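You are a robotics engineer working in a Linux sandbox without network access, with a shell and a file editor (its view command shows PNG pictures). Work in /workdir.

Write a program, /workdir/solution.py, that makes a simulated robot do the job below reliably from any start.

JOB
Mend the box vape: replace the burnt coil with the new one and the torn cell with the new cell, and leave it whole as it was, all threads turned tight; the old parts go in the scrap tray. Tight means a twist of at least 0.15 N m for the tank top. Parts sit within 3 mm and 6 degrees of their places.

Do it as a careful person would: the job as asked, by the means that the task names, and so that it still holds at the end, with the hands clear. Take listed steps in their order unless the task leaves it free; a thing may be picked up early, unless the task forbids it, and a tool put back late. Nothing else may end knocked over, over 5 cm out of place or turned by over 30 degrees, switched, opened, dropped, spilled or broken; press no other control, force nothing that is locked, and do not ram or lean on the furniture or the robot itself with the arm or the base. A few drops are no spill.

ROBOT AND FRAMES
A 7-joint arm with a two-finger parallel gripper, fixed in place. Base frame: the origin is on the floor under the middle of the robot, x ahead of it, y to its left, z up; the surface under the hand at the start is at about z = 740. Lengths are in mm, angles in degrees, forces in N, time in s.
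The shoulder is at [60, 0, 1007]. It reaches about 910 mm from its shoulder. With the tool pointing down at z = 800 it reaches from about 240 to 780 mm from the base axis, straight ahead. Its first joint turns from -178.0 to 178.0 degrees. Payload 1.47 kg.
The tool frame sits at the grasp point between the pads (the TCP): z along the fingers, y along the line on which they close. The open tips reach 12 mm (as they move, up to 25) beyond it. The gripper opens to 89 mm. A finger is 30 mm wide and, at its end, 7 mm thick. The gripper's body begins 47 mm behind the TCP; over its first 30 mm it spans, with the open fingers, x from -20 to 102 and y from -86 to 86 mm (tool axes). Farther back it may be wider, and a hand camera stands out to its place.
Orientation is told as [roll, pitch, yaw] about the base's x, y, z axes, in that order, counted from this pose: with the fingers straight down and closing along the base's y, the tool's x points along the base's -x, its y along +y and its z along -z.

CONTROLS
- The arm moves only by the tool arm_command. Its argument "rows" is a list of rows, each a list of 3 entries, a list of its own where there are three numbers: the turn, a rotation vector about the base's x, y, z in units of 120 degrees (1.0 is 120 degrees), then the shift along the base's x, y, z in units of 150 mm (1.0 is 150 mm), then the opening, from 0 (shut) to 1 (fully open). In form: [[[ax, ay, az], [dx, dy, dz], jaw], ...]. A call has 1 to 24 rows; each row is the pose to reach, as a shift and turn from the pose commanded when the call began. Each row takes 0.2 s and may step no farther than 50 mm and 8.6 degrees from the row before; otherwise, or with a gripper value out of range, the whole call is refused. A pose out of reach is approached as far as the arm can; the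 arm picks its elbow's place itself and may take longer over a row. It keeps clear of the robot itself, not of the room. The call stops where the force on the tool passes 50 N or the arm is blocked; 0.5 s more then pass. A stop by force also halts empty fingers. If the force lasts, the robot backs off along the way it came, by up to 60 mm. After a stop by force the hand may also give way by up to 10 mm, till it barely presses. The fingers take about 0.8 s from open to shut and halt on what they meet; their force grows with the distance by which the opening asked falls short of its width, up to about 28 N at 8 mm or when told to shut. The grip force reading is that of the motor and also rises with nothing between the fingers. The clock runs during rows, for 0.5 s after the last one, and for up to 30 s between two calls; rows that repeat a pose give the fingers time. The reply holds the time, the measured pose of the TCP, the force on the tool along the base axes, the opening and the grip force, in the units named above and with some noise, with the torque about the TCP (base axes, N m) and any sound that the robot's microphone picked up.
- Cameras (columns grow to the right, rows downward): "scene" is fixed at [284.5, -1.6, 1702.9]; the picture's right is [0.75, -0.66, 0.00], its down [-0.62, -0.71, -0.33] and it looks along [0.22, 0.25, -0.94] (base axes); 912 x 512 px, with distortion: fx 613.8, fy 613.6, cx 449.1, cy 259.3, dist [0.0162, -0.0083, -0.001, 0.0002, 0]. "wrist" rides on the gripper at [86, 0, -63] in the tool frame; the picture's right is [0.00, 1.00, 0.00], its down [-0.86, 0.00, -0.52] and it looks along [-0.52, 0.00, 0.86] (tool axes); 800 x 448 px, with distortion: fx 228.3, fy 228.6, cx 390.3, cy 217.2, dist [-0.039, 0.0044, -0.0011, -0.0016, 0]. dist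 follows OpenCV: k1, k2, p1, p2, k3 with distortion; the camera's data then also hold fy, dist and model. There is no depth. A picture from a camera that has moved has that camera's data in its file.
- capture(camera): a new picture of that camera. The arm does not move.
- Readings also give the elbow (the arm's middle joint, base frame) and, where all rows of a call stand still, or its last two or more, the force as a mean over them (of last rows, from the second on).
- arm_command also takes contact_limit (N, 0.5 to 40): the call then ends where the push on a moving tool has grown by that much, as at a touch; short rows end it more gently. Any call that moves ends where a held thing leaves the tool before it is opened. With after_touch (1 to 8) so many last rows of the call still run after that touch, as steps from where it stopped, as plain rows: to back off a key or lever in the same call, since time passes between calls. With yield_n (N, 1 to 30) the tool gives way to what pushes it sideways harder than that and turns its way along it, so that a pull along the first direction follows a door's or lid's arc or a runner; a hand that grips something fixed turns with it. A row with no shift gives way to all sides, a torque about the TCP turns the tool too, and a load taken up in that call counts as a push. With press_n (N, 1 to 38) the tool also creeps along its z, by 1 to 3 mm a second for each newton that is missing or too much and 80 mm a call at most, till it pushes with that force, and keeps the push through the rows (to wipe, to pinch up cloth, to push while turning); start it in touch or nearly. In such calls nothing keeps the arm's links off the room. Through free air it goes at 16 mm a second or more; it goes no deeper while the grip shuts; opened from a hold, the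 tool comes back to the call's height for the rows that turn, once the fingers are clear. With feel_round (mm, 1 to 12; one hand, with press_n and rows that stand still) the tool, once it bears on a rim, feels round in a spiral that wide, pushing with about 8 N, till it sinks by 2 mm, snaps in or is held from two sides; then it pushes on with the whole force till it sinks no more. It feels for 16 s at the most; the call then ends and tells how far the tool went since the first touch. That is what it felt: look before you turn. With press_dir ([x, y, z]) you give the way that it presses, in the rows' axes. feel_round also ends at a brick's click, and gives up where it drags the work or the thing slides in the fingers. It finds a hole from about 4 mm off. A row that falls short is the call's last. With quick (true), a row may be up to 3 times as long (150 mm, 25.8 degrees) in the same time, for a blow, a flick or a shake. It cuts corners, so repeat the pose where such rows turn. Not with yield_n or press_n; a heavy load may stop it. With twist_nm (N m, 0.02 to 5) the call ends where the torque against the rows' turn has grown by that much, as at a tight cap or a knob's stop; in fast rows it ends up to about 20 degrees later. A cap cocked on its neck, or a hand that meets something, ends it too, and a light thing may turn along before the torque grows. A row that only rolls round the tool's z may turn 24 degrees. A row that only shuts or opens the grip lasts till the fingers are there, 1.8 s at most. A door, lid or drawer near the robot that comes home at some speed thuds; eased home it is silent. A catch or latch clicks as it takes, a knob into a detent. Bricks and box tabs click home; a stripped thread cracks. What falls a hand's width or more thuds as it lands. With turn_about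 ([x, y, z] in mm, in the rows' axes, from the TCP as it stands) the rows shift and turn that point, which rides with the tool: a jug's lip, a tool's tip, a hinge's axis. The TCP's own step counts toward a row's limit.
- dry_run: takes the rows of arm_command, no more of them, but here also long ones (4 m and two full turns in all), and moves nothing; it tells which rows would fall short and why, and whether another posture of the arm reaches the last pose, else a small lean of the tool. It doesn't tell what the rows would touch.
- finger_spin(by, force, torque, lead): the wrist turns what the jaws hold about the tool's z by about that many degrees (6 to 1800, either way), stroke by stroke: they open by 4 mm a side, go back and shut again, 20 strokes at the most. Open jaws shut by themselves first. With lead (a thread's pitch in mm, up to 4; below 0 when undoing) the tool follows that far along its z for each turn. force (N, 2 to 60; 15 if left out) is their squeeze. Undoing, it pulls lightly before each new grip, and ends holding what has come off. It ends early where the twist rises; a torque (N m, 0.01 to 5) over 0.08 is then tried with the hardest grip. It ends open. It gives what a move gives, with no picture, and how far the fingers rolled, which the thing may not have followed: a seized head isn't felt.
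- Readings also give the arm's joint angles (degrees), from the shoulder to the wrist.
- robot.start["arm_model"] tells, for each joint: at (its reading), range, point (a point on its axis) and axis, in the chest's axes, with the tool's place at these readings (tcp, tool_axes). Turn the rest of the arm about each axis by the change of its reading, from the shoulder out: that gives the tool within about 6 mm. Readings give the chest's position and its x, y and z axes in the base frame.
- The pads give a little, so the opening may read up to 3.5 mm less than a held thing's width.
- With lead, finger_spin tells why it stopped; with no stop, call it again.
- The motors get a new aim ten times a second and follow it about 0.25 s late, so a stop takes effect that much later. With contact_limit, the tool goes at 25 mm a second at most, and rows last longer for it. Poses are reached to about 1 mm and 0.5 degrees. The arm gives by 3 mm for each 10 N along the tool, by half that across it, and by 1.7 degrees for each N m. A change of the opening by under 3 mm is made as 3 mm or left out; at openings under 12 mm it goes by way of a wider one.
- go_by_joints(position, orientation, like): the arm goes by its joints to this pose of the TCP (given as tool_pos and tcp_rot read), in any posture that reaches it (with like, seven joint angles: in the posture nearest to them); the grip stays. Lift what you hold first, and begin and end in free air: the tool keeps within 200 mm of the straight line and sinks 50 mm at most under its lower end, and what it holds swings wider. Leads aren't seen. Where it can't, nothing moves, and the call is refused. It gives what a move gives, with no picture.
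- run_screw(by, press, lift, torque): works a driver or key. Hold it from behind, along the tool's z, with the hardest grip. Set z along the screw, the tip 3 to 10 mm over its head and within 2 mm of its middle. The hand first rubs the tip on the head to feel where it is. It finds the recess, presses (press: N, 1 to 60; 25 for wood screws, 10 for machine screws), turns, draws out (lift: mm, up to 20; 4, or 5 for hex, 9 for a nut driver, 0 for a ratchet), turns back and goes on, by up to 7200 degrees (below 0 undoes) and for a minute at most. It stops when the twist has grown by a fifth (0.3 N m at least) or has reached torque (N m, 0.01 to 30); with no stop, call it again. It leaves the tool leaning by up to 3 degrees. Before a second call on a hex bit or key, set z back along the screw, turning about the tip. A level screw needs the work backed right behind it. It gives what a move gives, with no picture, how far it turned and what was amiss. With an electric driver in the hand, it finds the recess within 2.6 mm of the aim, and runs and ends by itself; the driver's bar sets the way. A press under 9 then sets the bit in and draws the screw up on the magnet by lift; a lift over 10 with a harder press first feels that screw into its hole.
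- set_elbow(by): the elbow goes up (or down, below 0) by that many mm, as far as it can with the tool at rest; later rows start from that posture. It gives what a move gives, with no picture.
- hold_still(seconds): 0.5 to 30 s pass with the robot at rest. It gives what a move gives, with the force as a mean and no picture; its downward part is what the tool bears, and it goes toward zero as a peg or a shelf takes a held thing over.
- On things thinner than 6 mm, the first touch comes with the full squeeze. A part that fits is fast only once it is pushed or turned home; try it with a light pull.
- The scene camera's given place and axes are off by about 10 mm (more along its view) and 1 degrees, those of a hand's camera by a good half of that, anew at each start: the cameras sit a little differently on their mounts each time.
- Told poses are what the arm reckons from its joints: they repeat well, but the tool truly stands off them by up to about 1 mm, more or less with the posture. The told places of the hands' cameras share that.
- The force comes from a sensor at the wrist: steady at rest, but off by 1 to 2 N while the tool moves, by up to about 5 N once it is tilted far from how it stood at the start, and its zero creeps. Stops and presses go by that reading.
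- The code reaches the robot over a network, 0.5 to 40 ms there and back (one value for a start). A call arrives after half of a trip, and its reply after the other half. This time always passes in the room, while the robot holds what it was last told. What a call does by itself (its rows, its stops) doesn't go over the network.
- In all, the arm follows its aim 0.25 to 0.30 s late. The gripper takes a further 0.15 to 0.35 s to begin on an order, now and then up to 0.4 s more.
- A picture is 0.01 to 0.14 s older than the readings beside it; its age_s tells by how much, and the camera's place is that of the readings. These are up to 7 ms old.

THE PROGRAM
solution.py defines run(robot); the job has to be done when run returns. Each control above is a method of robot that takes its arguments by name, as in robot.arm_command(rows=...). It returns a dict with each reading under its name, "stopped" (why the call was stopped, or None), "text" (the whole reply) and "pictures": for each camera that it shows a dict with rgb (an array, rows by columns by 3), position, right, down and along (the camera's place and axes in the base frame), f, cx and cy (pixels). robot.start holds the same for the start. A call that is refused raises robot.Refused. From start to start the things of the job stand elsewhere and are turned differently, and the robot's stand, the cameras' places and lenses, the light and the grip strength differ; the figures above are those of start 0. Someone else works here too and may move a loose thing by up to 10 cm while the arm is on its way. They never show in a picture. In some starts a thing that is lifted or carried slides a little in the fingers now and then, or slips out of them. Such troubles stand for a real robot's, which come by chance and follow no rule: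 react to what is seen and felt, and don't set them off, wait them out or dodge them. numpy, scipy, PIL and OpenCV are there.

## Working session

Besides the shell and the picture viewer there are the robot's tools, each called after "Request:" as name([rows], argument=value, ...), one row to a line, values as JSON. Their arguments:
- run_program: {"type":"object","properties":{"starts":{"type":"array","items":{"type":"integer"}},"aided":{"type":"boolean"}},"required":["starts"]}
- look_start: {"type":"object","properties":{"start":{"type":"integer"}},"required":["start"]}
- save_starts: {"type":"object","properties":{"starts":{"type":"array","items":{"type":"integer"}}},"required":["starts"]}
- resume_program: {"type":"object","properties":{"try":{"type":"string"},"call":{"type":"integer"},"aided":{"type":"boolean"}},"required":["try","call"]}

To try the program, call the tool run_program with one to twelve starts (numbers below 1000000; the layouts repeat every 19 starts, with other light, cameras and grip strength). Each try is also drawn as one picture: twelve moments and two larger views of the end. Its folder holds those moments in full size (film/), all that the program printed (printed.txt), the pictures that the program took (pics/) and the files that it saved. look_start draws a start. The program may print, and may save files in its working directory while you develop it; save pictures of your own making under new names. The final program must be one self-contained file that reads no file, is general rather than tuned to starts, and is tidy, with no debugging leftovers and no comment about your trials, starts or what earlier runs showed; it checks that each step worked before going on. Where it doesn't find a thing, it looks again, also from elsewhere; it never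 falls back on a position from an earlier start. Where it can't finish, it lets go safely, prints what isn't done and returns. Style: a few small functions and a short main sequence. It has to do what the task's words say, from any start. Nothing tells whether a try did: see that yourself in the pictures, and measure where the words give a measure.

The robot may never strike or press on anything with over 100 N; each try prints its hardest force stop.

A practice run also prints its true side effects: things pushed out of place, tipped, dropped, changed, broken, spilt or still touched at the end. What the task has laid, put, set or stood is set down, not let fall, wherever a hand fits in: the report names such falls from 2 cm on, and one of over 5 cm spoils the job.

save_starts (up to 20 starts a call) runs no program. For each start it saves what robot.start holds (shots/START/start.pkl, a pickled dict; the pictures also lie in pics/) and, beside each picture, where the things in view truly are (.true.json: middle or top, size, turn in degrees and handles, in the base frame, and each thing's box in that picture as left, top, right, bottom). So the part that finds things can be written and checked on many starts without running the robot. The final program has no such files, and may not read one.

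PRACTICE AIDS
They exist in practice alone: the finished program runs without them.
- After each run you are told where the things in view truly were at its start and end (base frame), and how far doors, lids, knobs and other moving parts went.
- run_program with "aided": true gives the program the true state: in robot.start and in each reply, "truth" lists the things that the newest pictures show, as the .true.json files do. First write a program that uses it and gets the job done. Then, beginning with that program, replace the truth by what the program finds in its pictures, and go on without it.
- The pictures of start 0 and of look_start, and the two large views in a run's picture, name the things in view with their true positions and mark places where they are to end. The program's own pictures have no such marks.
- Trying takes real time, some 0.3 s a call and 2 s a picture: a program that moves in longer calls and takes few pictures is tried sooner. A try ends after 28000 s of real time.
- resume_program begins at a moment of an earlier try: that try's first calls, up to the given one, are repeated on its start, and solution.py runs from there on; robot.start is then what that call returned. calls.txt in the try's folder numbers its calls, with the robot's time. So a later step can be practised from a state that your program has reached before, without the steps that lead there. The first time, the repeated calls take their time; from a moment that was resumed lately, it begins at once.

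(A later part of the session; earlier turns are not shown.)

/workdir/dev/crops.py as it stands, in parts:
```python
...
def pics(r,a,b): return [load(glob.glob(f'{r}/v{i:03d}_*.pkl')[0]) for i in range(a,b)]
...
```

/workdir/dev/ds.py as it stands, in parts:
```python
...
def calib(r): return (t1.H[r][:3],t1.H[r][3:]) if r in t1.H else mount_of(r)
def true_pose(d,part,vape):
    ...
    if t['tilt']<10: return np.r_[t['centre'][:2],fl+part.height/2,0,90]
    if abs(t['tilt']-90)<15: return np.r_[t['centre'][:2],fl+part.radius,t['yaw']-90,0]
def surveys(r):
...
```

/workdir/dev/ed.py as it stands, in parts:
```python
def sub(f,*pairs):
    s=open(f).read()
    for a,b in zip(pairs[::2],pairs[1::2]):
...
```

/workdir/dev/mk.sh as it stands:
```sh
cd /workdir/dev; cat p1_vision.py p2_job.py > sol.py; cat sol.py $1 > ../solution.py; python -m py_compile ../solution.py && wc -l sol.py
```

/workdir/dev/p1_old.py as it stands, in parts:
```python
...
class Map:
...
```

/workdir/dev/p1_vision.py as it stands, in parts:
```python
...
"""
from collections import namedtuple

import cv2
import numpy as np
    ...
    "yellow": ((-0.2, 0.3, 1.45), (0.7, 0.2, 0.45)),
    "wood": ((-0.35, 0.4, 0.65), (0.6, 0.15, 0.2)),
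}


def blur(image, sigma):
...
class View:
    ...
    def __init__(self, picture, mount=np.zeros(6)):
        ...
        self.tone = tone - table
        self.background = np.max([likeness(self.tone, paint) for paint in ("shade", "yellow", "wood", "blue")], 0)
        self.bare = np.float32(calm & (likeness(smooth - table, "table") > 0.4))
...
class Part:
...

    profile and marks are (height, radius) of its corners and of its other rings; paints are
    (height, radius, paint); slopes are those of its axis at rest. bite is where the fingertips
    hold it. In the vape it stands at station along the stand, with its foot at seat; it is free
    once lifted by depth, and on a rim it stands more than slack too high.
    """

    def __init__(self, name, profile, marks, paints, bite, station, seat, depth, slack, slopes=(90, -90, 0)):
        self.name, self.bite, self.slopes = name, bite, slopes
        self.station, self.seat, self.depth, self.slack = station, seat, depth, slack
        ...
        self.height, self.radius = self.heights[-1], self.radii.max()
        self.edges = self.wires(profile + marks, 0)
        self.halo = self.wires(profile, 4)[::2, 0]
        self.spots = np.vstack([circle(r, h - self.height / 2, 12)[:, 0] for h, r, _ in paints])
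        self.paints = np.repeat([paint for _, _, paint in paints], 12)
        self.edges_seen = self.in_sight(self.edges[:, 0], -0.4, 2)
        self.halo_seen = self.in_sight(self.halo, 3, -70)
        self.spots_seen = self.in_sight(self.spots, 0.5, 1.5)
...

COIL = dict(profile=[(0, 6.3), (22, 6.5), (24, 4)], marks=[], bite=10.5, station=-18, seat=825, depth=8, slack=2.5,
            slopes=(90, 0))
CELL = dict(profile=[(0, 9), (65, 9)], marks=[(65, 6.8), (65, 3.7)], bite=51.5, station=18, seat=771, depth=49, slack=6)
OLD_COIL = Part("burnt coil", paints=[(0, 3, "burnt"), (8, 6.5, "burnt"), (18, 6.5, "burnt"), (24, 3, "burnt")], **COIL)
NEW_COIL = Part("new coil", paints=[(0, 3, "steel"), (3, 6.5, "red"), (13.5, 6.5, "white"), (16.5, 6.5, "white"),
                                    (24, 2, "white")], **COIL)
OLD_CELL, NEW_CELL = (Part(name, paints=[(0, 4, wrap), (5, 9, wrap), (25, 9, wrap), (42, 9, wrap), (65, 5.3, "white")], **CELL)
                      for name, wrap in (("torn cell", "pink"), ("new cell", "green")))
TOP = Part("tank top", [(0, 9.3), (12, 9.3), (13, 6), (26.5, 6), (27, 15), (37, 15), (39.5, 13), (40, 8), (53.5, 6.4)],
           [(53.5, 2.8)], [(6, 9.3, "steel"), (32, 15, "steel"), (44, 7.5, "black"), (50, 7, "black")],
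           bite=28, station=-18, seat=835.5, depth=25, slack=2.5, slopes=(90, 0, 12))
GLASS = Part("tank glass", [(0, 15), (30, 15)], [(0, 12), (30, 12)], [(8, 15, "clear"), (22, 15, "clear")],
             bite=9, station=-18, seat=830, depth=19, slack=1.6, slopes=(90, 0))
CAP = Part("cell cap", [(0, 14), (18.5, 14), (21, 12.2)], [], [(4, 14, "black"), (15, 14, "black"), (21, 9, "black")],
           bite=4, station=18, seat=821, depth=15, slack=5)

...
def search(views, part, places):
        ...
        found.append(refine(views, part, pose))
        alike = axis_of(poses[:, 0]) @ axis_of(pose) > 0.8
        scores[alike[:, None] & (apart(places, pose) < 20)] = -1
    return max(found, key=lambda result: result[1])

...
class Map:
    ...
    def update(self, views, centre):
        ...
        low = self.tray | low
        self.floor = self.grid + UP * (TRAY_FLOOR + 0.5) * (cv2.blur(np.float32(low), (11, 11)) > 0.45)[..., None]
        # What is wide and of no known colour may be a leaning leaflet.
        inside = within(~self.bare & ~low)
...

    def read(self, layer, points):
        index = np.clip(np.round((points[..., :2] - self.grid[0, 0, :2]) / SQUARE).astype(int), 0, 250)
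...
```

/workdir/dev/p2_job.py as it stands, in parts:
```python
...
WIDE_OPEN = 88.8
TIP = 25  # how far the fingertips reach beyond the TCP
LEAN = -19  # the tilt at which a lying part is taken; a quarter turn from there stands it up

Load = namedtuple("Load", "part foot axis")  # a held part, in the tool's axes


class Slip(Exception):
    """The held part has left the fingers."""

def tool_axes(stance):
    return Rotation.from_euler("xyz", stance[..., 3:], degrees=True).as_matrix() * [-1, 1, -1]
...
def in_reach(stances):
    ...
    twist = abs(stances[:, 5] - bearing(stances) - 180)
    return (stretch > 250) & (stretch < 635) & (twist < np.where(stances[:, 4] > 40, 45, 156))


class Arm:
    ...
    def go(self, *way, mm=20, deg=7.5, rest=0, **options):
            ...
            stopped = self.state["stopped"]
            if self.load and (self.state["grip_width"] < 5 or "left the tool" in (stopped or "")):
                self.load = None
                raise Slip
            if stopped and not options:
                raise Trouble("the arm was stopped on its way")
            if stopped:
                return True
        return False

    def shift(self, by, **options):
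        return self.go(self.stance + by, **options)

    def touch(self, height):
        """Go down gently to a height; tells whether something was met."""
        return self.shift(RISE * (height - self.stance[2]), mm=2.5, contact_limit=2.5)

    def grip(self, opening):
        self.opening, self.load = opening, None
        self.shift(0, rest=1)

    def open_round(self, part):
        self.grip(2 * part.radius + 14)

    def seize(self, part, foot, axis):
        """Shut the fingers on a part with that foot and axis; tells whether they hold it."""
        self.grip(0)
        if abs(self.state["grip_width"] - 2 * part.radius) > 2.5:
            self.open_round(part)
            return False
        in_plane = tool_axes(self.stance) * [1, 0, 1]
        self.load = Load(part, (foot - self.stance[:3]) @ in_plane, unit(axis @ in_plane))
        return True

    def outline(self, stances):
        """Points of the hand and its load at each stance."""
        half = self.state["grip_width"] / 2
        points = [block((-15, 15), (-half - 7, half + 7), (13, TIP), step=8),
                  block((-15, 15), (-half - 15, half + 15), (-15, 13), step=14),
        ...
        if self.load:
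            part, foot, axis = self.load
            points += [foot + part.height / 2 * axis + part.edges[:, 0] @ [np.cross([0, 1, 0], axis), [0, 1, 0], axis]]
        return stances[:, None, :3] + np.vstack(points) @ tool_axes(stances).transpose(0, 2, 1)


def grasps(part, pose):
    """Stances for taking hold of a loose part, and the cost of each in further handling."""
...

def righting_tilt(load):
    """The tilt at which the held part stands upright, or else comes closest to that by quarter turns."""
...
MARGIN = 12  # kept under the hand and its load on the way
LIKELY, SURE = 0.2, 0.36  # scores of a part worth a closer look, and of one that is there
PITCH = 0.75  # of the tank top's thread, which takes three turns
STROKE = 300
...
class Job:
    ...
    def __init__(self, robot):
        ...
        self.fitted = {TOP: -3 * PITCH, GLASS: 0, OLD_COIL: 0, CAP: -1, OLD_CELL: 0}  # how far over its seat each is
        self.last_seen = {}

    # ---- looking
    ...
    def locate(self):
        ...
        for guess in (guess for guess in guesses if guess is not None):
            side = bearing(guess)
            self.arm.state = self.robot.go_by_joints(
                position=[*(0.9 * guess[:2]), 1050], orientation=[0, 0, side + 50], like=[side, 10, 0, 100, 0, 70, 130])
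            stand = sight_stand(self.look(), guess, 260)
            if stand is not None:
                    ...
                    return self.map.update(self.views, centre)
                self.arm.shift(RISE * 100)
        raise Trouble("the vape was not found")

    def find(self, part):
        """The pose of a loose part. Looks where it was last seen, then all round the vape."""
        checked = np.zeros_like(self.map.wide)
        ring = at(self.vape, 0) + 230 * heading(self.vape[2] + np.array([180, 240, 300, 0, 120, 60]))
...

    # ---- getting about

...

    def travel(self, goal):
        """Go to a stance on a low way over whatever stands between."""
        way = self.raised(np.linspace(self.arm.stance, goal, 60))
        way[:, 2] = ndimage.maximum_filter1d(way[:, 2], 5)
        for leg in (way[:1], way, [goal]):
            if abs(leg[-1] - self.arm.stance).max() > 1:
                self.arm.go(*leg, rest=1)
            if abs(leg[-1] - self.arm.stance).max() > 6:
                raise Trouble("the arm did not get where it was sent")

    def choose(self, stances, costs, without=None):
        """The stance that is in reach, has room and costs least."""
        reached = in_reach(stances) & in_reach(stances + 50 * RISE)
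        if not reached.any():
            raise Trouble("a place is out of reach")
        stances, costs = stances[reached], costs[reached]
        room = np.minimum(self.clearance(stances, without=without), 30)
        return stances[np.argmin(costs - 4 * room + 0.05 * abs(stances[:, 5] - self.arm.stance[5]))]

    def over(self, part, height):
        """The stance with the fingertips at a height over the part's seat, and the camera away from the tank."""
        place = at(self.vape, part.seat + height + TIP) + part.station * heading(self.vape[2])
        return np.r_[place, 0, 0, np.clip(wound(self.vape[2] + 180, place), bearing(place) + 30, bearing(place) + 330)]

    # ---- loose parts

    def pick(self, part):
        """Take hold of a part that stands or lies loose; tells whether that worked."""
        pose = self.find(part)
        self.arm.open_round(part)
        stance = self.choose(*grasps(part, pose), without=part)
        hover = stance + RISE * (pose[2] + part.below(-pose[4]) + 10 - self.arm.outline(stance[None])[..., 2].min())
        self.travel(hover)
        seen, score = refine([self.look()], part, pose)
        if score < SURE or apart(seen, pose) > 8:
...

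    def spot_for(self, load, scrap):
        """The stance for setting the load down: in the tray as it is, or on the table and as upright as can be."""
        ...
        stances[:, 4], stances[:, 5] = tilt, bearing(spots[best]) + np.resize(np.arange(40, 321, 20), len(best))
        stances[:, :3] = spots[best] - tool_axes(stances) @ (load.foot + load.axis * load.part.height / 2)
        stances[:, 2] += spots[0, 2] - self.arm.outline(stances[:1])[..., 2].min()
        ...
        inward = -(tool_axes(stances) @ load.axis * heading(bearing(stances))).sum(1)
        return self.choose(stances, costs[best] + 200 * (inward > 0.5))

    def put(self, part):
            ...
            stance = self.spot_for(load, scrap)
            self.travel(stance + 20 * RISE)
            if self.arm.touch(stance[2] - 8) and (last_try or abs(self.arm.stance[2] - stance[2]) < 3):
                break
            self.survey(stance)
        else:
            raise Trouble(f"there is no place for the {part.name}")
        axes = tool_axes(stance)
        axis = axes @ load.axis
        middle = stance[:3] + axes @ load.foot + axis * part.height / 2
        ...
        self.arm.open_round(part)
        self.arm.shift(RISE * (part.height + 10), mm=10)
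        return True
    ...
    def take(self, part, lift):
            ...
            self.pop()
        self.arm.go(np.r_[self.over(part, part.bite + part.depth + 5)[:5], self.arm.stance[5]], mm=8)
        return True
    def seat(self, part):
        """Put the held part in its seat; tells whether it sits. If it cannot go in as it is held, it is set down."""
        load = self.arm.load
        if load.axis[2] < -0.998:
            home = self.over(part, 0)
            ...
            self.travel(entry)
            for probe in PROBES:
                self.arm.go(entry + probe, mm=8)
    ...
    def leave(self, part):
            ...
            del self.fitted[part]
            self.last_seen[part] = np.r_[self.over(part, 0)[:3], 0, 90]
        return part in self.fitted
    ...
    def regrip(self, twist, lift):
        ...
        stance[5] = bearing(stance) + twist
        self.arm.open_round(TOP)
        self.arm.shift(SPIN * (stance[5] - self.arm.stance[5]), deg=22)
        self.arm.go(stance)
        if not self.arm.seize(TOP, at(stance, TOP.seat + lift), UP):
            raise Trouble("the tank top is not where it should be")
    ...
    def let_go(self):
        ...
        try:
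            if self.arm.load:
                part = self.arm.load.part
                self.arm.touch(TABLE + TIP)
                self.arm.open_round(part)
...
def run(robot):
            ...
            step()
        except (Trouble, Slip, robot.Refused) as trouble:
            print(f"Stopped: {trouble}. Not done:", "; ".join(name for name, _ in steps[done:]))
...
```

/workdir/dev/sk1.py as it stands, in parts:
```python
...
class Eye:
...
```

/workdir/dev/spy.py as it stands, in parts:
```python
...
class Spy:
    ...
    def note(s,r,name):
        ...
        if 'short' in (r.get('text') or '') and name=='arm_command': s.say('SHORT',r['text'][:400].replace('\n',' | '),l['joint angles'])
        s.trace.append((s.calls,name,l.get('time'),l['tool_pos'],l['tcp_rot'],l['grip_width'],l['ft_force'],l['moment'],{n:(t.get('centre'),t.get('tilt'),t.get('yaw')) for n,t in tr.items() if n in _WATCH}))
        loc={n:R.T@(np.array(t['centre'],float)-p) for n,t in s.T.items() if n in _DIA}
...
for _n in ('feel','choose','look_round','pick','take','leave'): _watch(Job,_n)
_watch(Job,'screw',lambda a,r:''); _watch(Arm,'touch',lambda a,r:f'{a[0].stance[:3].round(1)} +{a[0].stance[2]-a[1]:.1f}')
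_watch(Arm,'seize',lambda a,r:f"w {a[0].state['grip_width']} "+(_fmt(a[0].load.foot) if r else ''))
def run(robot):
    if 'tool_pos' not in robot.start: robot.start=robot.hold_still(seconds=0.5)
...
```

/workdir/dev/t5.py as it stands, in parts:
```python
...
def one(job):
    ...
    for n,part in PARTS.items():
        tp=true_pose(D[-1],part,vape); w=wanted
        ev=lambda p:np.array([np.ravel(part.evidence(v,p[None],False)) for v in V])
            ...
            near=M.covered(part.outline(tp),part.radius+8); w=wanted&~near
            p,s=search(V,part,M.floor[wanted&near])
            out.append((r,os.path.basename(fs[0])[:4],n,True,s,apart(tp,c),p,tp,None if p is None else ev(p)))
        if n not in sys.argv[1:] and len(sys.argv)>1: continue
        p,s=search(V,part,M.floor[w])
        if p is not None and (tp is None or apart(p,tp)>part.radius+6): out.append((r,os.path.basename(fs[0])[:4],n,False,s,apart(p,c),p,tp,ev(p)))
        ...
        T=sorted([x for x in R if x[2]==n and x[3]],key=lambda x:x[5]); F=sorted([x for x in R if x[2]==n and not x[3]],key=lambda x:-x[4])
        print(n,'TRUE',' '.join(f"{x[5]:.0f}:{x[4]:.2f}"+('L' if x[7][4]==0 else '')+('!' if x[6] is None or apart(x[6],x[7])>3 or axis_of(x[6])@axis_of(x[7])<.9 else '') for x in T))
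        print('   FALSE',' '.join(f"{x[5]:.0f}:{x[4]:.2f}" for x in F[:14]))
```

```bash
cd /workdir/dev; cat > e.py <<'E'
from ed import sub
sub('p1_vision.py',
'''    "wood": (''','''    "glare": ((0.2, 0.2, 0.95), (0.5, 0.12, 0.3)),
    "wood": (''',
'''("shade", "yellow", "wood", "blue")], 0)''','''BACKGROUND], 0)''',
'''    "wood": ((-0.35, 0.4, 0.65), (0.6, 0.15, 0.2)),
}
''','''    "wood": ((-0.35, 0.4, 0.65), (0.6, 0.15, 0.2)),
}
BACKGROUND = ("shade", "yellow", "glare", "wood", "blue")
''',
'''        self.edges = self.wires(profile + marks, 0)
''','''        self.edges = self.wires(marks + profile, 0)
''',
'''        self.edges_seen = self.in_sight(self.edges[:, 0], -0.4, 2)
''','''        marked = np.arange(len(self.edges)) < len(self.edges) - len(self.wires(profile, 0))
        self.edges_seen = np.where(marked, *(self.in_sight(self.edges[:, 0], -0.4, start) for start in (2, -70)))
''',
'''    profile and marks are (height, radius) of its corners and of its other rings; paints are''',
'''    profile and marks are (height, radius) of its corners and of the rings that show on it; paints are''',
'marks=[], bite=10.5','marks=[(24, 4)], bite=10.5',
'marks=[(65, 6.8), (65, 3.7)]','marks=[(65, 6.8), (65, 3.7)]',
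'[(53.5, 2.8)], [(6, 9.3','[(40, 8)], [(6, 9.3',
'[(0, 12), (30, 12)]','[(0, 12), (30, 12), (30, 15)]')
s=open('ds.py').read()
s=s.replace("return np.r_[t['centre'][:2],fl+part.radius,t['yaw']-90,0]","return np.r_[t['centre'][:2],fl+part.radius,t['yaw']-90,0]")
open('ds.py','w').write(s)
s=open('t5.py').read()
s=s.replace("apart(x[6],x[7])>3 or axis_of(x[6])@axis_of(x[7])<.9","(abs(x[6][4])>45)!=(x[7][4]>45) or apart(x[6],x[7])>(9 if n=='tank top' and x[7][4]==0 else 3) or x[6][4]==-90 or (n[:3]=='new' and axis_of(x[6])@axis_of(x[7])<.9)")
s=s.replace("if n not in sys.argv[1:] and len(sys.argv)>1: continue","").replace("        tp=true_pose(D[-1],part,vape); w=wanted","        if n not in sys.argv[1:] and len(sys.argv)>1: continue\n        tp=true_pose(D[-1],part,vape); w=wanted")
open('t5.py','w').write(s)
E
python e.py; sh mk.sh; time python t5.py
```

```text
941 sol.py
60
new coil TRUE 3:0.28 4:0.25L 4:0.28 22:0.23 63:0.34 83:0.38 84:0.37 89:0.35 95:0.42 95:0.40 95:0.38 96:0.40 101:0.39 104:0.39 104:0.36 119:0.44 119:0.45 120:0.45 138:0.25L! 140:0.19L 148:0.39 148:0.40 150:0.39 151:0.42 152:0.35 152:0.35 167:0.45 175:0.44 175:0.21L 176:0.33 186:0.45 189:0.33 189:0.34 192:0.32 199:0.29L! 201:0.24L! 201:0.23L! 229:0.36 235:0.42 239:0.17L! 244:0.33 263:0.49 272:0.30 286:0.35 287:0.35 288:0.38 315:0.38
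   FALSE 228:0.15 256:0.15 293:0.14 341:0.14 42:0.13 202:0.13 326:0.13 188:0.13 230:0.13 335:0.12 10:0.12 279:0.12 191:0.12 228:0.12
burnt coil TRUE 63:0.50 133:0.34 150:0.25 153:0.37 173:0.27 174:0.25 174:0.27 180:0.32 180:0.12 180:0.17! 182:0.18! 182:0.21 182:0.24 189:0.37 214:0.28 222:0.19! 236:0.21 274:0.20! 276:0.27! 288:0.34! 297:0.31! 312:0.25! 328:0.31!
   FALSE 155:0.20 78:0.20 181:0.19 156:0.19 119:0.19 120:0.18 178:0.18 154:0.18 153:0.17 175:0.17 200:0.17 121:0.17 225:0.17 88:0.16
new cell TRUE 3:0.52L 22:0.44 42:0.46 71:0.55 78:0.42 78:0.41 78:0.48 86:0.51 90:0.50 99:0.43 99:0.47 100:0.50 103:0.38L! 124:0.48 126:0.42 128:0.46 148:0.43 152:0.41 152:0.41 153:0.18! 153:0.17! 153:0.17! 153:0.19! 153:0.18! 157:0.25! 158:0.49 162:0.17 164:0.42L 166:0.32L! 166:0.39L 166:0.31L! 181:0.50 181:0.48 181:0.50 182:0.49 182:0.43 183:0.39L 189:0.50 198:0.22! 207:0.29 214:0.48 215:0.48 240:0.36 246:0.43 247:0.36 247:0.41 247:0.34 248:0.06! 262:0.29 264:0.00! 270:0.41 290:0.00! 300:0.39 318:0.38 318:0.38 321:0.41 340:0.15
   FALSE 114:0.20 267:0.19 249:0.18 149:0.15 117:0.11 125:0.08 124:0.08 49:0.06 120:0.06 185:0.05 66:0.04 64:0.04 72:0.04 77:0.03
torn cell TRUE 115:0.29 148:0.15 152:0.17 199:0.14 309:0.21!
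   FALSE 90:0.24 99:0.22 340:0.22 98:0.21 99:0.21 87:0.21 70:0.19 78:0.18 42:0.17 78:0.16 126:0.16 78:0.15 124:0.13 184:0.11
tank top TRUE 2:0.22L! 2:0.38L 2:0.27L 3:0.33L 4:0.59 4:0.46 5:0.38L 5:0.38L 7:0.60 54:0.26L 62:0.53 79:0.61 96:0.50 100:0.51 104:0.43 107:0.51 107:0.50 107:0.55 109:0.55 110:0.49 114:0.42 123:0.56 138:0.49 145:0.36 159:0.39 168:0.38 179:0.31 195:0.48 197:0.47 231:0.24L! 237:0.50 322:0.46
   FALSE 326:0.37 312:0.35 114:0.33 318:0.32 332:0.31 334:0.31 94:0.30 327:0.29 323:0.29 12:0.28 298:0.28 293:0.28 311:0.28 327:0.28
tank glass TRUE 3:0.32L! 3:0.52 9:0.49 59:0.58 69:0.57 93:0.49 134:0.36 137:0.36 138:0.40 165:0.35! 182:0.26 182:0.44 194:0.50 225:0.35 239:0.38 244:0.24 278:0.36
   FALSE 110:0.44 113:0.44 293:0.43 4:0.43 117:0.43 295:0.43 107:0.42 107:0.41 154:0.41 150:0.41 107:0.41 238:0.41 264:0.40 29:0.40
cell cap TRUE 3:0.63! 4:0.45! 81:0.60! 99:0.49! 105:0.61! 109:0.59 120:0.58!
   FALSE 45:0.39 95:0.38 107:0.37 68:0.37 88:0.36 61:0.36 28:0.36 106:0.36 103:0.35 105:0.34 105:0.33 59:0.33 74:0.32 89:0.32
real	5m18.899s
user	10m28.897s
sys	0m0.802s
```

```bash
cd /workdir/dev; python t6.py "new cell" 400 12 0; cp /tmp/b.png /tmp/b1.png; python t6.py "tank glass" 100 1 5; cp /tmp/b.png /tmp/b2.png; python t6.py "cell cap" 200 2 4; cp /tmp/b.png /tmp/b3.png;  python t6.py "tank top" 200 3 3; cp /tmp/b.png /tmp/b4.png; python t6.py "new coil" 300 6 0; cp /tmp/b.png /tmp/b5.png; python -c "
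import cv2,numpy as np
cv2.imwrite('/tmp/b.png',np.vstack([cv2.imread(f'/tmp/b{i}.png') for i in (1,2,3,4,5)]))"
```

```text
0 /029_start9 v057 True 0.06 248 [639. 340. 772.   0. -90.] [643.  353.  772.5   0.   90. ] [0.14 0.13 0.26]
1 026_start14 v002 True 0.15 340 [488. 555. 772.   0.  90.] [489.  555.  772.5   0.   90. ] [0.27 0.22 0.25]
2 029_start10 v060 True 0.17 153 [557. 291. 772.   0.  90.] [562. 289. 777.   0.  90.] [0.38 0.37 0.75]
3 029_start10 v050 True 0.17 153 [563. 286. 772.   0. -90.] [562. 289. 777.   0.  90.] [0.37 0.47 0.6 ]
4 /029_start9 v047 True 0.17 162 [643. 354. 772.   0.  90.] [643.  353.  772.5   0.   90. ] [0.58 0.3  0.77]
5 029_start10 v007 True 0.18 153 [557. 291. 772.   0.  90.] [562. 289. 777.   0.  90.] [0.37 0.39 0.77]
6 029_start10 v017 True 0.18 153 [563. 286. 772.   0. -90.] [562. 289. 777.   0.  90.] [0.38 0.49 0.59]
7 029_start10 v027 True 0.19 153 [557. 291. 772.   0.  90.] [562. 289. 777.   0.  90.] [0.38 0.39 0.77]
8 029_start10 v038 True 0.22 198 [560. 292. 772.   0.  90.] [562. 289. 777.   0.  90.] [0.39 0.46 0.74]
9 026_start10 v002 True 0.25 157 [559. 292. 772.   0.  90.] [562. 289. 777.   0.  90.] [0.34 0.39 0.63]
10 /029_start9 v027 True 0.29 207 [642. 354. 772.   0.  90.] [643.  353.  772.5   0.   90. ] [0.6  0.38 0.78]
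11 030_start34 v007 True 0.29 262 [598. 433. 772.   0.  90.] [597.  434.  772.5   0.   90. ] [0.58 0.45 0.84]
0 030_start31 v028 True 0.32 3 [434. 113. 755.   0.  90.] [463.  95. 755.  16.   0.] [0.19 0.9  0.8 ]
1 /029_start9 v017 False 0.44 110 [525. 232. 755.   0.  90.] [-95. -43.] [0.31 0.89 0.86]
2 029_start16 v071 False 0.44 113 [511. 403. 755. 199.   0.] [-59. 127.] [0.32 0.92 0.85]
3 029_start10 v007 False 0.43 293 [891. 361. 755. 302.   0.] [221. 187.] [0.21 0.97 0.91]
4 030_start25 v039 False 0.43 4 [502.   3. 755.   0.  90.] [-69. -71.] [0.44 0.84 0.74]
5 /029_start9 v027 False 0.43 117 [522. 258. 755.   0.  90.] [-98. -17.] [0.25 0.98 0.88]
0 /027_start0 v072 True 0.45 4 [480. 202. 750.   0. -90.] [479.  202.  750.5   0.   90. ] [0.72 0.64 0.83]
1 /027_start0 v061 True 0.49 99 [481. 201. 750.   0. -90.] [479.  202.  750.5   0.   90. ] [0.65 0.76 0.84]
2 /029_start9 v027 False 0.39 45 [479. 353. 755.   0. -90.] [-141.   78.] [0.45 0.67 0.79]
3 /029_start9 v037 False 0.38 95 [475. 357. 755.   0. -90.] [-145.   82.] [0.4  0.67 0.78]
4 /029_start9 v017 False 0.37 107 [527. 234. 750.   0. -90.] [-93. -41.] [0.3  0.69 0.9 ]
5 /029_start9 v067 False 0.37 68 [494. 159. 750.   0. -90.] [-126. -116.] [0.32 0.68 0.93]
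0 030_start23 v017 True 0.22 2 [517. 115. 755. 231.  12.] [ 526.  116.  755. -128.    0.] [0.22 0.57 0.82]
1 030_start21 v066 True 0.26 54 [312. 159. 755. 212.  12.] [316. 163. 755.  35.   0.] [0.28 0.55 0.89]
2 030_start34 v017 True 0.27 2 [552. 205. 755.  48.  12.] [551. 197. 755. -88.   0.] [0.17 0.82 0.78]
3 030_start31 v028 False 0.37 326 [749. 258. 755.  23.   0.] [179. 183.] [0.2  0.72 0.76]
4 030_start21 v018 False 0.35 312 [725. 342. 755.  26.   0.] [155. 168.] [0.2  0.7  0.72]
5 029_start16 v061 False 0.33 114 [459. 259. 767.   0.  90.] [-111.  -16.] [0.23 0.71 0.87]
0 /029_start9 v057 True 0.17 239 [427. 330. 746.  96.   0.] [ 433.   336.   746.5 -190.     0. ] [0.16 0.47 0.85]
1 /029_start9 v037 True 0.19 140 [434. 337. 746. 189.   0.] [ 433.   336.   746.5 -190.     0. ] [0.19 0.59 0.74]
2 /029_start9 v067 True 0.21 175 [432. 335. 746. 169.   0.] [ 433.   336.   746.5 -190.     0. ] [0.2  0.67 0.71]
3 029_start16 v027 True 0.23 22 [620. 344. 752.   0.  90.] [620. 344. 752.   0.  90.] [0.31 0.43 0.94]
4 /029_start9 v007 True 0.23 201 [436. 331. 746. 141.   0.] [ 433.   336.   746.5 -190.     0. ] [0.23 0.53 0.9 ]
5 /029_start9 v017 True 0.24 201 [435. 331. 746. 139.   0.] [ 433.   336.   746.5 -190.     0. ] [0.29 0.54 0.84]
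```

View /tmp/b.png

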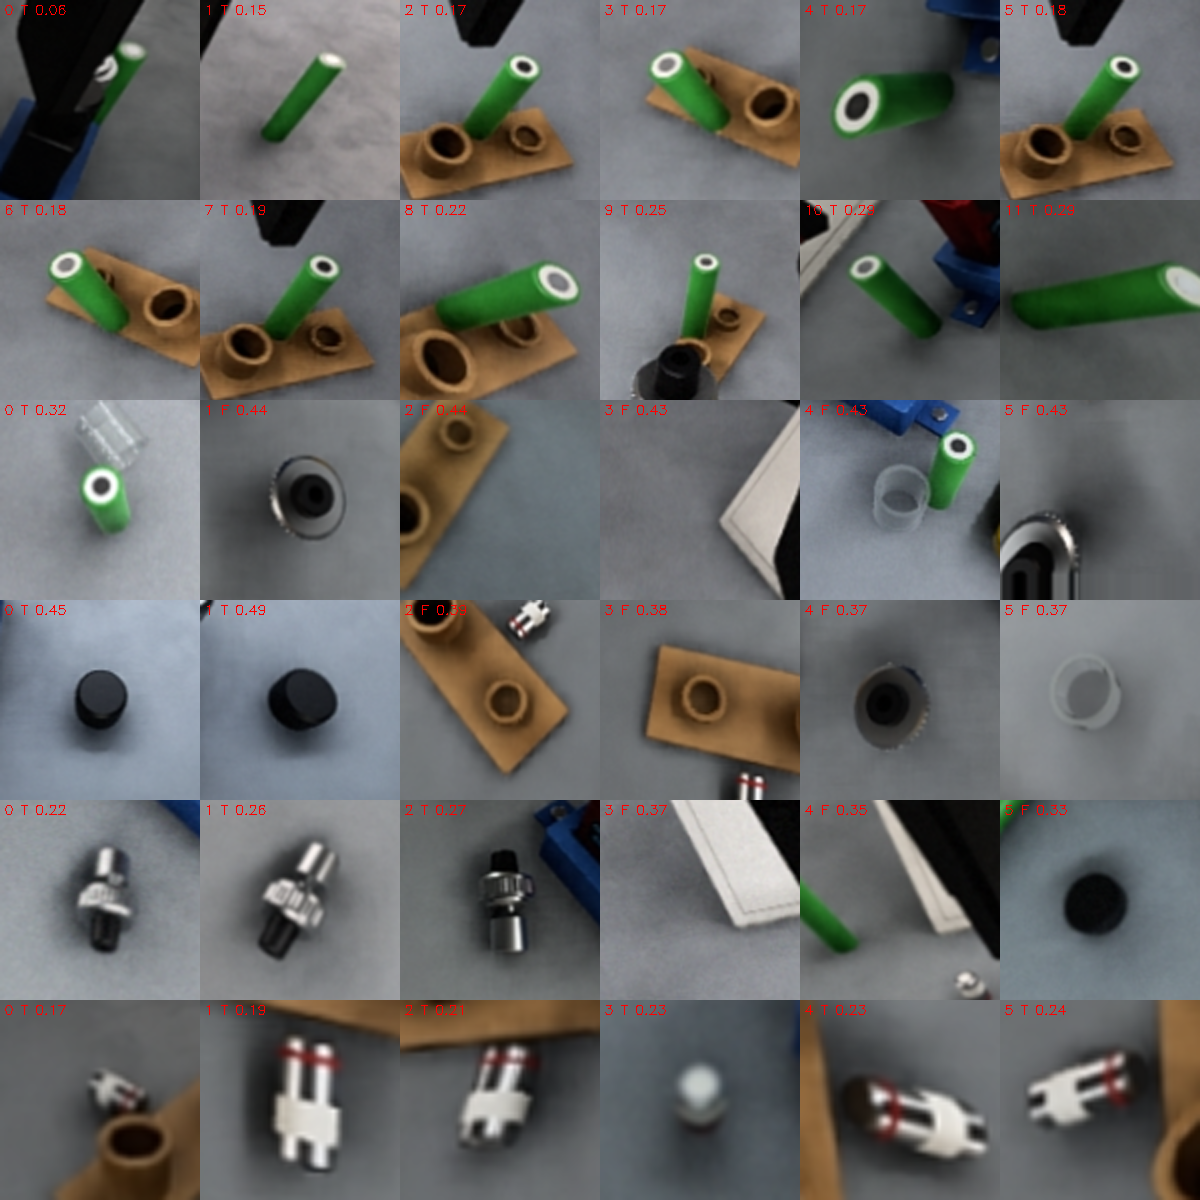

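```bash
cd /workdir/dev; cat > e.py <<'E'
from ed import sub
sub('p1_vision.py',
'''    once lifted by depth, and on a rim it stands more than slack too high.
''','''    once lifted by depth, and on a rim it stands more than slack too high. From close by, it
    matches the views with a score over sure.
''',
'''bite, station, seat, depth, slack, slopes=(90, -90, 0)):
        self.name, self.bite, self.slopes = name, bite, slopes''','''sure, bite, station, seat, depth, slack, slopes=(90, -90, 0)):
        self.name, self.sure, self.bite, self.slopes = name, sure, bite, slopes''',
'''(24, 3, "burnt")], **COIL)''','''(24, 3, "burnt")],
                sure=0.26, **COIL)''',
'''(24, 2, "white")], **COIL)''','''(24, 2, "white")], sure=0.17, **COIL)''',
'''CELL = dict(profile=[(0, 9), (65, 9)], marks=[(65, 6.8), (65, 3.7)], bite''','''CELL = dict(profile=[(0, 9), (65, 9)], marks=[(65, 6.8), (65, 3.7)], sure=0.26,
            bite''',
'''(42, 9, wrap), (65, 5.3, "white")], **CELL)
''','''(42, 9, wrap), (65, 8, wrap),
                                         (65, 5.3, "white")], **CELL)
''',
'''           bite=28,''','''           sure=0.25, bite=28,''',
'''[(8, 15, "clear"), (22, 15, "clear")],
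             bite=9''','''
             [(0, 4, "clear"), (8, 15, "clear"), (22, 15, "clear"), (30, 4, "clear"), (30, 10, "clear")],
             sure=0.4, bite=9''',
'''[], [(4, 14, "black"), (15, 14, "black"), (21, 9, "black")],
           bite=4''','''[],
           [(0, 12, "black"), (4, 14, "black"), (15, 14, "black"), (21, 9, "black")],
           sure=0.36, bite=4''',
'''        alike = axis_of(poses[:, 0]) @ axis_of(pose) > 0.8
        scores[alike[:, None] & (apart(places, pose) < 20)] = -1
''','''        scores[(axis_of(poses) @ axis_of(pose) > 0.8) & (apart(poses, pose) < 20) & (abs(poses[..., 2] - pose[2]) < 3)] = -1
''',
'''        self.floor = self.grid + UP * (TRAY_FLOOR + 0.5) * (cv2.blur(np.float32(low), (11, 11)) > 0.45)[..., None]
''','''        self.plates = cv2.blur(np.float32(low), (11, 11))
''',
'''    def read(self''','''    def places(self, squares):
        """Where a part may rest on these squares: on the table, or on the tray or a plate."""
        return np.vstack([self.grid[squares & (self.plates < 0.7)], self.grid[squares & (self.plates > 0.2)] + TRAY_FLOOR * UP])

    def read(self''')
s=open('t5.py').read().replace("M.floor[wanted&near]","M.places(wanted&near)").replace("M.floor[w]","M.places(w)")
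s=s.replace("""+('L' if""","""+('z' if x[6] is not None and x[7][4]==90 and abs(x[6][2]-x[7][2])>2 else '')+('L' if""")
open('t5.py','w').write(s)

sub('p2_job.py',
'''Load = namedtuple("Load", "part foot axis")''','''Load = namedtuple("Load", "part middle axis")''',
'''    return (stretch > 250) & (stretch < 635) & (twist < np.where(stances[:, 4] > 40, 45, 156))
''','''    # Tilted far, the hand has to point sideways, or the wrist would come down on the table.
    return (stretch > 250) & (stretch < 635) & np.where(stances[:, 4] > 40, abs(twist - 78) < 25, twist < 156)
''',
'''    def shift(self, by''','''    def swing_to(self, place, twist):
        """Go high over a place by the joints, into the arm's plain posture."""
        side = bearing(place)
        self.shift(RISE * max(HIGH - self.stance[2], 0))
        self.state = self.robot.go_by_joints(position=list(at(place, HIGH)), orientation=[0, 0, side + twist],
                                             like=[side, 10, 0, 100, 0, 70, 180 - twist])

    def contorted(self):
        joints = self.reading("joint angles")
        return abs(joints[2]) > 75 or joints[5] < 0

    def shift(self, by''',
'''    def open_round(self, part):
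        self.grip(2 * part.radius + 14)

    def seize(self, part, foot, axis):
        """Shut the fingers on a part with that foot and axis; tells whether they hold it."""
        self.grip(0)
        if abs(self.state["grip_width"] - 2 * part.radius) > 2.5:
            self.open_round(part)
            return False
        in_plane = tool_axes(self.stance) * [1, 0, 1]
        self.load = Load(part, (foot - self.stance[:3]) @ in_plane, unit(axis @ in_plane))
        return True
''','''    def release(self):
        if self.load:
            self.grip(self.state["grip_width"] + PLAY)

    def seize(self, part, pose):
        """Shut the fingers on a part, by its flanks or its ends; tells whether they hold it."""
        opening, axes = self.opening, tool_axes(self.stance)
        self.grip(0)
        if abs(self.state["grip_width"] + PLAY - opening) > 2.5:
            self.grip(opening)
            return False
        axis = axis_of(pose) @ axes
        axis[1] *= abs(axis[1]) > 0.7
        self.load = Load(part, (pose[:3] - self.stance[:3]) @ axes * [1, 0, 1], unit(axis))
        return True
''',
'''        half = self.state["grip_width"] / 2
''','''        half = (self.state["grip_width"] if self.load else self.opening) / 2
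''',
'''            part, foot, axis = self.load
            points += [foot + part.height / 2 * axis + part.edges[:, 0] @ [np.cross([0, 1, 0], axis), [0, 1, 0], axis]]
''','''            part, middle, axis = self.load
            points += [middle + part.edges[:, 0] @ np.linalg.svd([axis])[2][::-1] * np.sign(np.linalg.svd([axis])[2][0] @ axis)]
''',
'''TIP = 25  #''','''PLAY = 14  # how much wider than a part the fingers open
HIGH = 1060
TIP = 25  #''')
E
python e.py; sh mk.sh; (time python t5.py) > /tmp/t5.txt 2>&1 &
sleep 1; echo started
```

```text
967 sol.py
started
```

```bash
cd /workdir/dev; cp p2_job.py p2_old.py; cat > e.py <<'E'
from ed import sub
import re
s=open('p2_job.py').read()
def between(s,a,b,new):
    i=s.index(a); j=s.index(b,i); return s[:i]+new+s[j:]
s=between(s,'class Slip','def tool_axes','''class Slip(Trouble):
    """The held part has left the fingers."""


class OutOfReach(Trouble):
    """The arm fell short of where it was sent."""


''')
s=between(s,'            if self.load and (self.state["grip_width"] < 5','    def contorted','''            if self.load and (self.state["grip_width"] < 5 or "left the tool" in (stopped or "")):
                self.load = None
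                raise Slip("a part slipped from the fingers")
            if stopped and not options:
                raise Trouble("the arm was stopped on its way")
            if stopped:
                return True
            if "out of reach" in self.state["text"]:
                raise OutOfReach("the arm did not get where it was sent")
        return False

    def swing_to(self, place, twist):
        """Go high over a place by the joints, into the arm's plain posture."""
        side = bearing(place)
        with suppress(OutOfReach):
            self.shift(RISE * max(HIGH - self.stance[2], 0))
        self.state = self.robot.go_by_joints(position=list(at(place, HIGH)), orientation=[0, 0, side + twist],
                                             like=[side, 10, 0, 100, 0, 70, 180 - twist])

''')
s=between(s,'    def release(self):','    def seize','''    def open_round(self, part):
        self.grip(2 * part.radius + PLAY)

    def release(self):
        self.grip(self.state["grip_width"] + PLAY)

''')
s=between(s,'            points += [middle + part.edges','        return stances[:, None, :3]','''            side = unit(np.cross(axis, [1, 1, 1]))
            points += [middle + part.edges[:, 0] @ [np.cross(side, axis), side, axis]]
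''')
s=between(s,'def grasps(part, pose):','def righting_tilt','''def grasps(part, pose, by_ends):
    """Stances for taking hold of a loose part, and the cost of each in further handling."""
    floor = pose[2] - part.below(pose[4])
    if abs(pose[4]) == 90:
        best, tip = (0 if pose[4] > 0 else LEAN), at(pose, floor + part.bite)
        yaws = [(bearing(pose) + twist, 0) for twist in range(30, 331, 10)]
    elif by_ends:
        best, tip, yaws = 0, at(pose, floor), [(pose[3] + 90, 170), (pose[3] - 90, 170)]
    else:
        best, tip = pose[4] + LEAN, at(pose[:3] + axis_of(pose) * max(16 - part.height / 2, part.height / 20), floor)
        yaws = [(pose[3] + 180, 0), (pose[3], 150)]
    stances, costs = [], []
    for tilt, extra in ((best, 0), (0, 150), (15, 160), (30, 170)):
        lowest = floor + 1.2 + 15 * abs(np.sin(np.radians(tilt)))
        for yaw, cost in yaws:
            stance = np.r_[tip[:2], max(tip[2], lowest), 0, tilt, wound(yaw, tip)]
            stances.append(stance - np.r_[TIP * tool_axes(stance)[:, 2], 0, 0, 0])
            costs.append(max(cost, extra) + extra / 10)
    return np.array(stances), np.array(costs)


''')
s=s.replace('''LIKELY, SURE = 0.2, 0.36  # scores of a part worth a closer look, and of one that is there
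''','')
s=s.replace('''        self.last_seen = {}
''','''        self.last_seen, self.blocked = {}, []
''')
s=between(s,'            side = bearing(guess)','            stand = sight_stand(self.look(), guess','''            self.arm.swing_to(0.9 * guess, 50)
''')
s=s.replace('''                self.arm.shift(RISE * 100)
''','')
s=between(s,'        checked = np.zeros_like','    # ---- getting about','''        checked = self.stand(0)
        for other in self.last_seen.keys() - {part}:
            checked |= self.map.covered(other.outline(self.last_seen[other]), other.radius)
        ring = at(self.vape, 0) + 230 * heading(self.vape[2] + np.array([180, 240, 300, 0, 120, 60]))
        for centre in [self.last_seen.get(part, self.vape), *ring]:
            for _ in range(3):
                self.survey(centre)
                filled = ~(self.map.bare | self.map.tray_floor | self.map.wide)
                close = self.map.covered([centre], 16) | filled & self.map.covered([centre], 50)
                pose, score = search(self.views, part, self.map.places(close & ~checked))
                if score > part.sure:
                    self.last_seen[part] = pose
                    return pose
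                checked |= self.map.covered([centre], 35)
                centre, score = search(self.views, part, self.map.places(filled & self.map.covered([centre], 350) & ~checked))
                if score < part.sure / 2:
                    break
        raise Trouble(f"the {part.name} was not found")

''')
s=between(s,'    def travel(self, goal):','    def over(self','''    def travel(self, goal):
        """Go over whatever stands between and gently down to a stance; tells whether nothing was in the way."""
        for _ in range(3):
            way = self.raised(np.linspace(self.arm.stance, goal, 60))
            way[:, 2] = ndimage.maximum_filter1d(way[:, 2], 5)
            with suppress(OutOfReach):
                for leg in (way[:1], way):
                    if abs(leg[-1] - self.arm.stance).max() > 1:
                        self.arm.go(*leg, rest=1)
                if not self.arm.contorted():
                    break
            self.arm.swing_to(500 * heading(bearing(self.arm.stance)), np.clip(goal[5] - bearing(goal), 40, 320))
        else:
            raise Trouble("the arm did not get where it was sent")
        if self.arm.stance[2] > goal[2] + 1.5 and self.arm.touch(goal[2]):
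            self.blocked.append(goal)
            return False
        return True

    def choose(self, stances, costs, without=None):
        """The least cost and its stance, counting reach, room, the way there and what was in the way before."""
        room = np.minimum(self.clearance(stances, without=without), 30)
        costs = costs - 4 * room + 0.05 * abs(stances[:, 5] - self.arm.stance[5])
        costs += OUT_OF_REACH * ~(in_reach(stances) & in_reach(stances + 50 * RISE))
        for blocked in self.blocked:
            costs += 200 * (apart(stances, blocked) < 15) * (abs(stances - blocked)[:, 4:].max(1) < 15)
        return costs.min(), stances[costs.argmin()]

''')
s=s.replace('''PITCH = 0.75''','''OUT_OF_REACH = 1e6  # as a cost
PITCH = 0.75''')
s=between(s,'    # ---- loose parts','    def spot_for','''    def seated(self, part, lift):
        """The pose of a part in the vape."""
        return np.r_[at(self.over(part, 0), part.seat + lift + part.height / 2), 0, 90]

    # ---- loose parts

    def grasp_for(self, part, pose):
        """Open the fingers for the best grasp of a loose part; returns its stance."""
        options = []
        for by_ends in [False] if abs(pose[4]) == 90 else [False, True]:
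            self.arm.opening = (part.height if by_ends else 2 * part.radius) + PLAY
            options.append((*self.choose(*grasps(part, pose, by_ends), without=part), self.arm.opening))
        cost, stance, opening = min(options, key=lambda option: option[0])
        if cost > OUT_OF_REACH / 2:
            raise Trouble(f"the {part.name} is out of reach")
        self.arm.grip(opening)
        return stance

    def pick(self, part):
        """Take hold of a part that stands or lies loose, after a look from close by; tells whether that worked."""
        pose = self.find(part)
        for _ in range(2):
            stance = self.grasp_for(part, pose)
            hover = stance + RISE * (pose[2] + part.below(-pose[4]) + 10 - self.arm.outline(stance[None])[..., 2].min())
            if not self.travel(hover):
                return False
            views = [self.look()]
            seen, score = refine(views, part, pose)
            end_for_end = pose * [1, 1, 1, 1, -1] + [0, 0, 0, 180, 0]
            if end_for_end[4] not in part.slopes or refine(views, part, end_for_end)[1] < 1.1 * score:
                break
            pose = end_for_end
        if score < part.sure or apart(seen, pose) > 8:
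            return False
        self.arm.go(hover + np.r_[seen[:3] - pose[:3], 0, 0, 0])
        self.arm.touch(stance[2])
        if self.arm.stance[2] > stance[2] + 3 or not self.arm.seize(part, np.r_[seen[:3], pose[3:]]):
            self.blocked.append(hover)
            self.arm.go(hover, mm=8)
            return False
        del self.last_seen[part]
        self.map.heights[self.map.covered(part.outline(pose), part.radius + 9)] = 0
        return True

''')
s=s.replace('''tool_axes(stances) @ (load.foot + load.axis * load.part.height / 2)''','''tool_axes(stances) @ load.middle''')
s=s.replace('''        return self.choose(stances, costs[best] + 200 * (inward > 0.5))''','''        return self.choose(stances, costs[best] + 200 * (inward > 0.5))[1]''')
s=between(s,'''            self.travel(stance + 20 * RISE)''','''                break
            self.survey(stance)''','''            down = not self.travel(stance + 20 * RISE) or self.arm.touch(stance[2] - 8)
            if down and abs(self.arm.stance[2] - stance[2]) < (10 if last_try else 3):
''')
s=between(s,'''        axes = tool_axes(stance)
        axis = axes @ load.axis''','''        self.arm.shift(RISE * (part.height + 10)''','''        middle, axis = np.array([load.middle, load.axis]) @ tool_axes(stance).T
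        self.last_seen[part] = np.r_[stance[:3] + middle, bearing(axis), np.degrees(np.arcsin(axis[2]))]
        self.arm.release()
''')
s=between(s,'''        self.travel(hover)
        if self.arm.touch(stance[2]) or''','''        self.arm.go(np.r_[self.over(part, part.bite + part.depth''','''        if not self.travel(hover) or self.arm.touch(stance[2]) or not self.arm.seize(part, self.seated(part, lift)):
            self.arm.go(hover, mm=8)
            return False
        if part is TOP:
            self.unscrew(lift)
        if part is CAP and part in self.fitted:
            self.pop()
        self.fitted.pop(part, None)
''')
s=between(s,'''        load = self.arm.load
        if load.axis[2] < -0.998''','''            for probe in PROBES''','''        load, home = self.arm.load, self.over(part, 0)
        home[:3] = self.seated(part, 0)[:3] - tool_axes(home) @ load.middle
        entry = home + RISE * (part.depth + 5)
        if load.axis[2] < -0.998 and self.travel(entry):
''')
s=s.replace('''        self.arm.open_round(part)
        self.arm.go(self.over(part, part.height + 12)''','''        self.arm.release()
        self.arm.go(self.over(part, part.height + 12)''')
s=s.replace('np.r_[self.over(part, 0)[:3], 0, 90]','self.seated(part, 0)')
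s=s.replace('self.arm.seize(TOP, at(stance, TOP.seat + lift), UP)','self.arm.seize(TOP, self.seated(TOP, lift))')
s=s.replace('''                self.arm.open_round(TOP)
                return self.arm.shift(RISE * 40''','''                self.arm.release()
                return self.arm.shift(RISE * 40''')
s=between(s,'''        try:
            if self.arm.load:
                part = self.arm.load.part''','''def run(robot)''','''        with suppress(Trouble, self.robot.Refused):
            if self.arm.load and self.arm.load.part not in self.fitted:
                self.put(self.arm.load.part)
        with suppress(Trouble, self.robot.Refused):
            if self.arm.load:
                self.arm.touch(TABLE + TIP)
                self.arm.release()
            self.arm.shift(RISE * max(LOOK_HEIGHT - self.arm.stance[2], 0), mm=10)


''')
s=s.replace('except (Trouble, Slip, robot.Refused) as trouble','except (Trouble, robot.Refused) as trouble')
open('p2_job.py','w').write(s)
sub('p1_vision.py','from collections import namedtuple\n','from collections import namedtuple\nfrom contextlib import suppress\n')
sub('spy.py','_fmt(a[0].load.foot)','_fmt(a[0].load.middle)',"l['ft_force'],l['moment'],{n","l['ft_force'],l['moment'],l['joint angles'],{n",
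"_watch(Job,'screw',lambda a,r:'');","_watch(Arm,'swing_to',before=True); _watch(Job,'screw',lambda a,r:'');")
E
python e.py; sleep 420; cat /tmp/t5.txt
```

```text
60
new coil TRUE 3:0.28 4:0.25L 4:0.28 22:0.23 63:0.34 83:0.38 84:0.37 89:0.35 95:0.42 95:0.40 95:0.38 96:0.40 101:0.39 104:0.39 104:0.36 119:0.44 119:0.45 120:0.45 138:0.25L! 140:0.19L 148:0.39 148:0.40 150:0.39 151:0.42 152:0.35 152:0.35 167:0.45 175:0.44 175:0.21L 176:0.33 186:0.45 189:0.33 189:0.34 192:0.32 199:0.29L! 201:0.24L! 201:0.23L! 229:0.36 235:0.42 239:0.17L! 244:0.33 263:0.49 272:0.30 286:0.35 287:0.35 288:0.38 315:0.38
   FALSE 228:0.15 302:0.14 347:0.14 297:0.14 42:0.13 202:0.13 305:0.13 234:0.13 230:0.13 232:0.12 10:0.12 191:0.12 180:0.12 228:0.12
burnt coil TRUE 63:0.50 133:0.32 150:0.24 153:0.35 173:0.27 174:0.23 174:0.27 180:0.32 180:0.12 180:0.17! 182:0.17z! 182:0.21 182:0.23 189:0.37 214:0.27 222:0.19z! 236:0.21 274:0.20z! 276:0.27z! 288:0.33z! 297:0.30z! 312:0.25z! 328:0.31z!
   FALSE 78:0.20 156:0.19 158:0.19 181:0.19 183:0.19 120:0.18 156:0.18 154:0.18 221:0.17 178:0.17 200:0.17 153:0.17 123:0.17 122:0.16
new cell TRUE 3:0.52L 22:0.36 42:0.32 71:0.42 78:0.36 78:0.36 78:0.37 86:0.27 90:0.34 99:0.32 99:0.33 100:0.36 103:0.37L! 124:0.40 126:0.33 128:0.44 148:0.35 152:0.30 152:0.32 153:0.20 153:0.20 153:0.20 153:0.20 153:0.20 157:0.21 158:0.35 162:0.18 164:0.42L 166:0.39L 166:0.31L! 166:0.30L! 181:0.43 181:0.43 181:0.43 182:0.42 182:0.34 183:0.39L 189:0.34! 198:0.25 207:0.23 214:0.36 215:0.35 240:0.28 246:0.35! 247:0.28 247:0.32 247:0.27 248:0.06! 262:0.24 264:0.00! 270:0.34! 290:0.00! 300:0.29 318:0.36! 318:0.37! 321:0.36! 340:0.14!
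   FALSE 267:0.19 249:0.18 183:0.15 125:0.08 124:0.08 185:0.05 40:0.05 114:0.04 66:0.04 64:0.04 332:0.03 198:0.02 47:0.02 191:0.02
torn cell TRUE 115:0.22 148:0.12 152:0.13 199:0.12 309:0.22z!
   FALSE 340:0.22 183:0.12 196:0.10 240:0.08 99:0.05 90:0.05 99:0.05 71:0.05 99:0.05 42:0.04 86:0.04 78:0.04 126:0.04 147:0.04
tank top TRUE 2:0.22L! 2:0.38L 2:0.27L 3:0.33L 4:0.59 4:0.46 5:0.38L 5:0.38L 7:0.60 54:0.26L 62:0.53 79:0.61 96:0.50 100:0.51 104:0.43 107:0.51 107:0.50 107:0.55 109:0.55 110:0.49 114:0.42 123:0.56 138:0.49 145:0.36 159:0.39 168:0.38 179:0.31 195:0.48 197:0.47 231:0.24L! 237:0.50 322:0.46
   FALSE 326:0.37 312:0.35 114:0.33 318:0.32 332:0.31 334:0.31 94:0.30 327:0.29 323:0.29 12:0.28 298:0.28 293:0.28 311:0.28 327:0.28
tank glass TRUE 3:0.29L! 3:0.52 9:0.49 59:0.56 69:0.53 93:0.48 134:0.34 137:0.33 138:0.37 165:0.33! 182:0.22 182:0.43 194:0.48 225:0.32 239:0.34 244:0.20 278:0.33
   FALSE 293:0.43 110:0.43 294:0.43 150:0.41 238:0.41 4:0.40 152:0.39 310:0.39 204:0.38 236:0.38 83:0.37 86:0.36 80:0.36 176:0.36
cell cap TRUE 3:0.56! 4:0.41! 81:0.47 99:0.44 105:0.45! 109:0.59 120:0.49
   FALSE 225:0.28 217:0.21 23:0.18 246:0.17 260:0.17 110:0.16 5:0.16 110:0.16 6:0.16 9:0.16 140:0.16 72:0.15 232:0.15 86:0.14

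real	6m53.675s
user	13m34.632s
sys	0m1.021s
```

```bash
cd /workdir/dev; sed -i 's/marks=\[(65, 6.8), (65, 3.7)\], sure=0.26/marks=[(65, 6.8), (65, 3.7)], sure=0.17/' p1_vision.py; sh mk.sh; cat > t8.py <<'E'
from ov import *
np.set_printoptions(suppress=True,precision=2,linewidth=200)
ims=[]
for r,a in (('030_start23',17),('030_start34',17)):
    r='../runs/'+r; m=calib(r)[1]; D=pics(r,a,a+5); V=[View(d['pic'],m) for d in D]; c=np.array(D[-1]['truth']['tank top']['centre'],float)
    best=[]
    for h in range(0,360,15):
        for sl in (0,12):
            p=np.r_[(c+6.8*heading(h))[:2],740+TOP.below(sl),h,sl]; best.append(refine(V,TOP,p))
    best.sort(key=lambda x:-x[1]); p=best[0][0]; print(c,[(b[0].round(),round(b[1],2)) for b in best[:4]])
    print(np.array([np.ravel(TOP.evidence(v,p[None],False)) for v in V]).T)
    ims+=[overlay(d,m,TOP,p,36,4) for d in D[:4]]
mont(ims,4,'/tmp/b.png')
E
python t8.py
```

```text
1005 sol.py
[526. 116. 754.] [(array([521., 112., 755., 217.,  12.]), np.float64(0.25)), (array([521., 112., 755., 217.,  12.]), np.float64(0.25)), (array([521., 112., 755., 217.,  12.]), np.float64(0.25)), (array([521., 112., 755., 217.,  12.]), np.float64(0.25))]
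[[0.39 0.18 0.08 0.1  0.29]
 [0.59 0.54 0.43 0.52 0.54]
 [0.88 0.84 0.85 0.85 0.84]]
[551. 197. 754.] [(array([554., 203., 755.,  57.,  12.]), np.float64(0.28)), (array([552., 205., 755.,  49.,  12.]), np.float64(0.27)), (array([552., 205., 755.,  49.,  12.]), np.float64(0.27)), (array([552., 205., 755.,  49.,  12.]), np.float64(0.27))]
[[0.14 0.25 0.29 0.27 0.1 ]
 [0.78 0.73 0.6  0.63 0.78]
 [0.75 0.86 0.85 0.81 0.7 ]]
```

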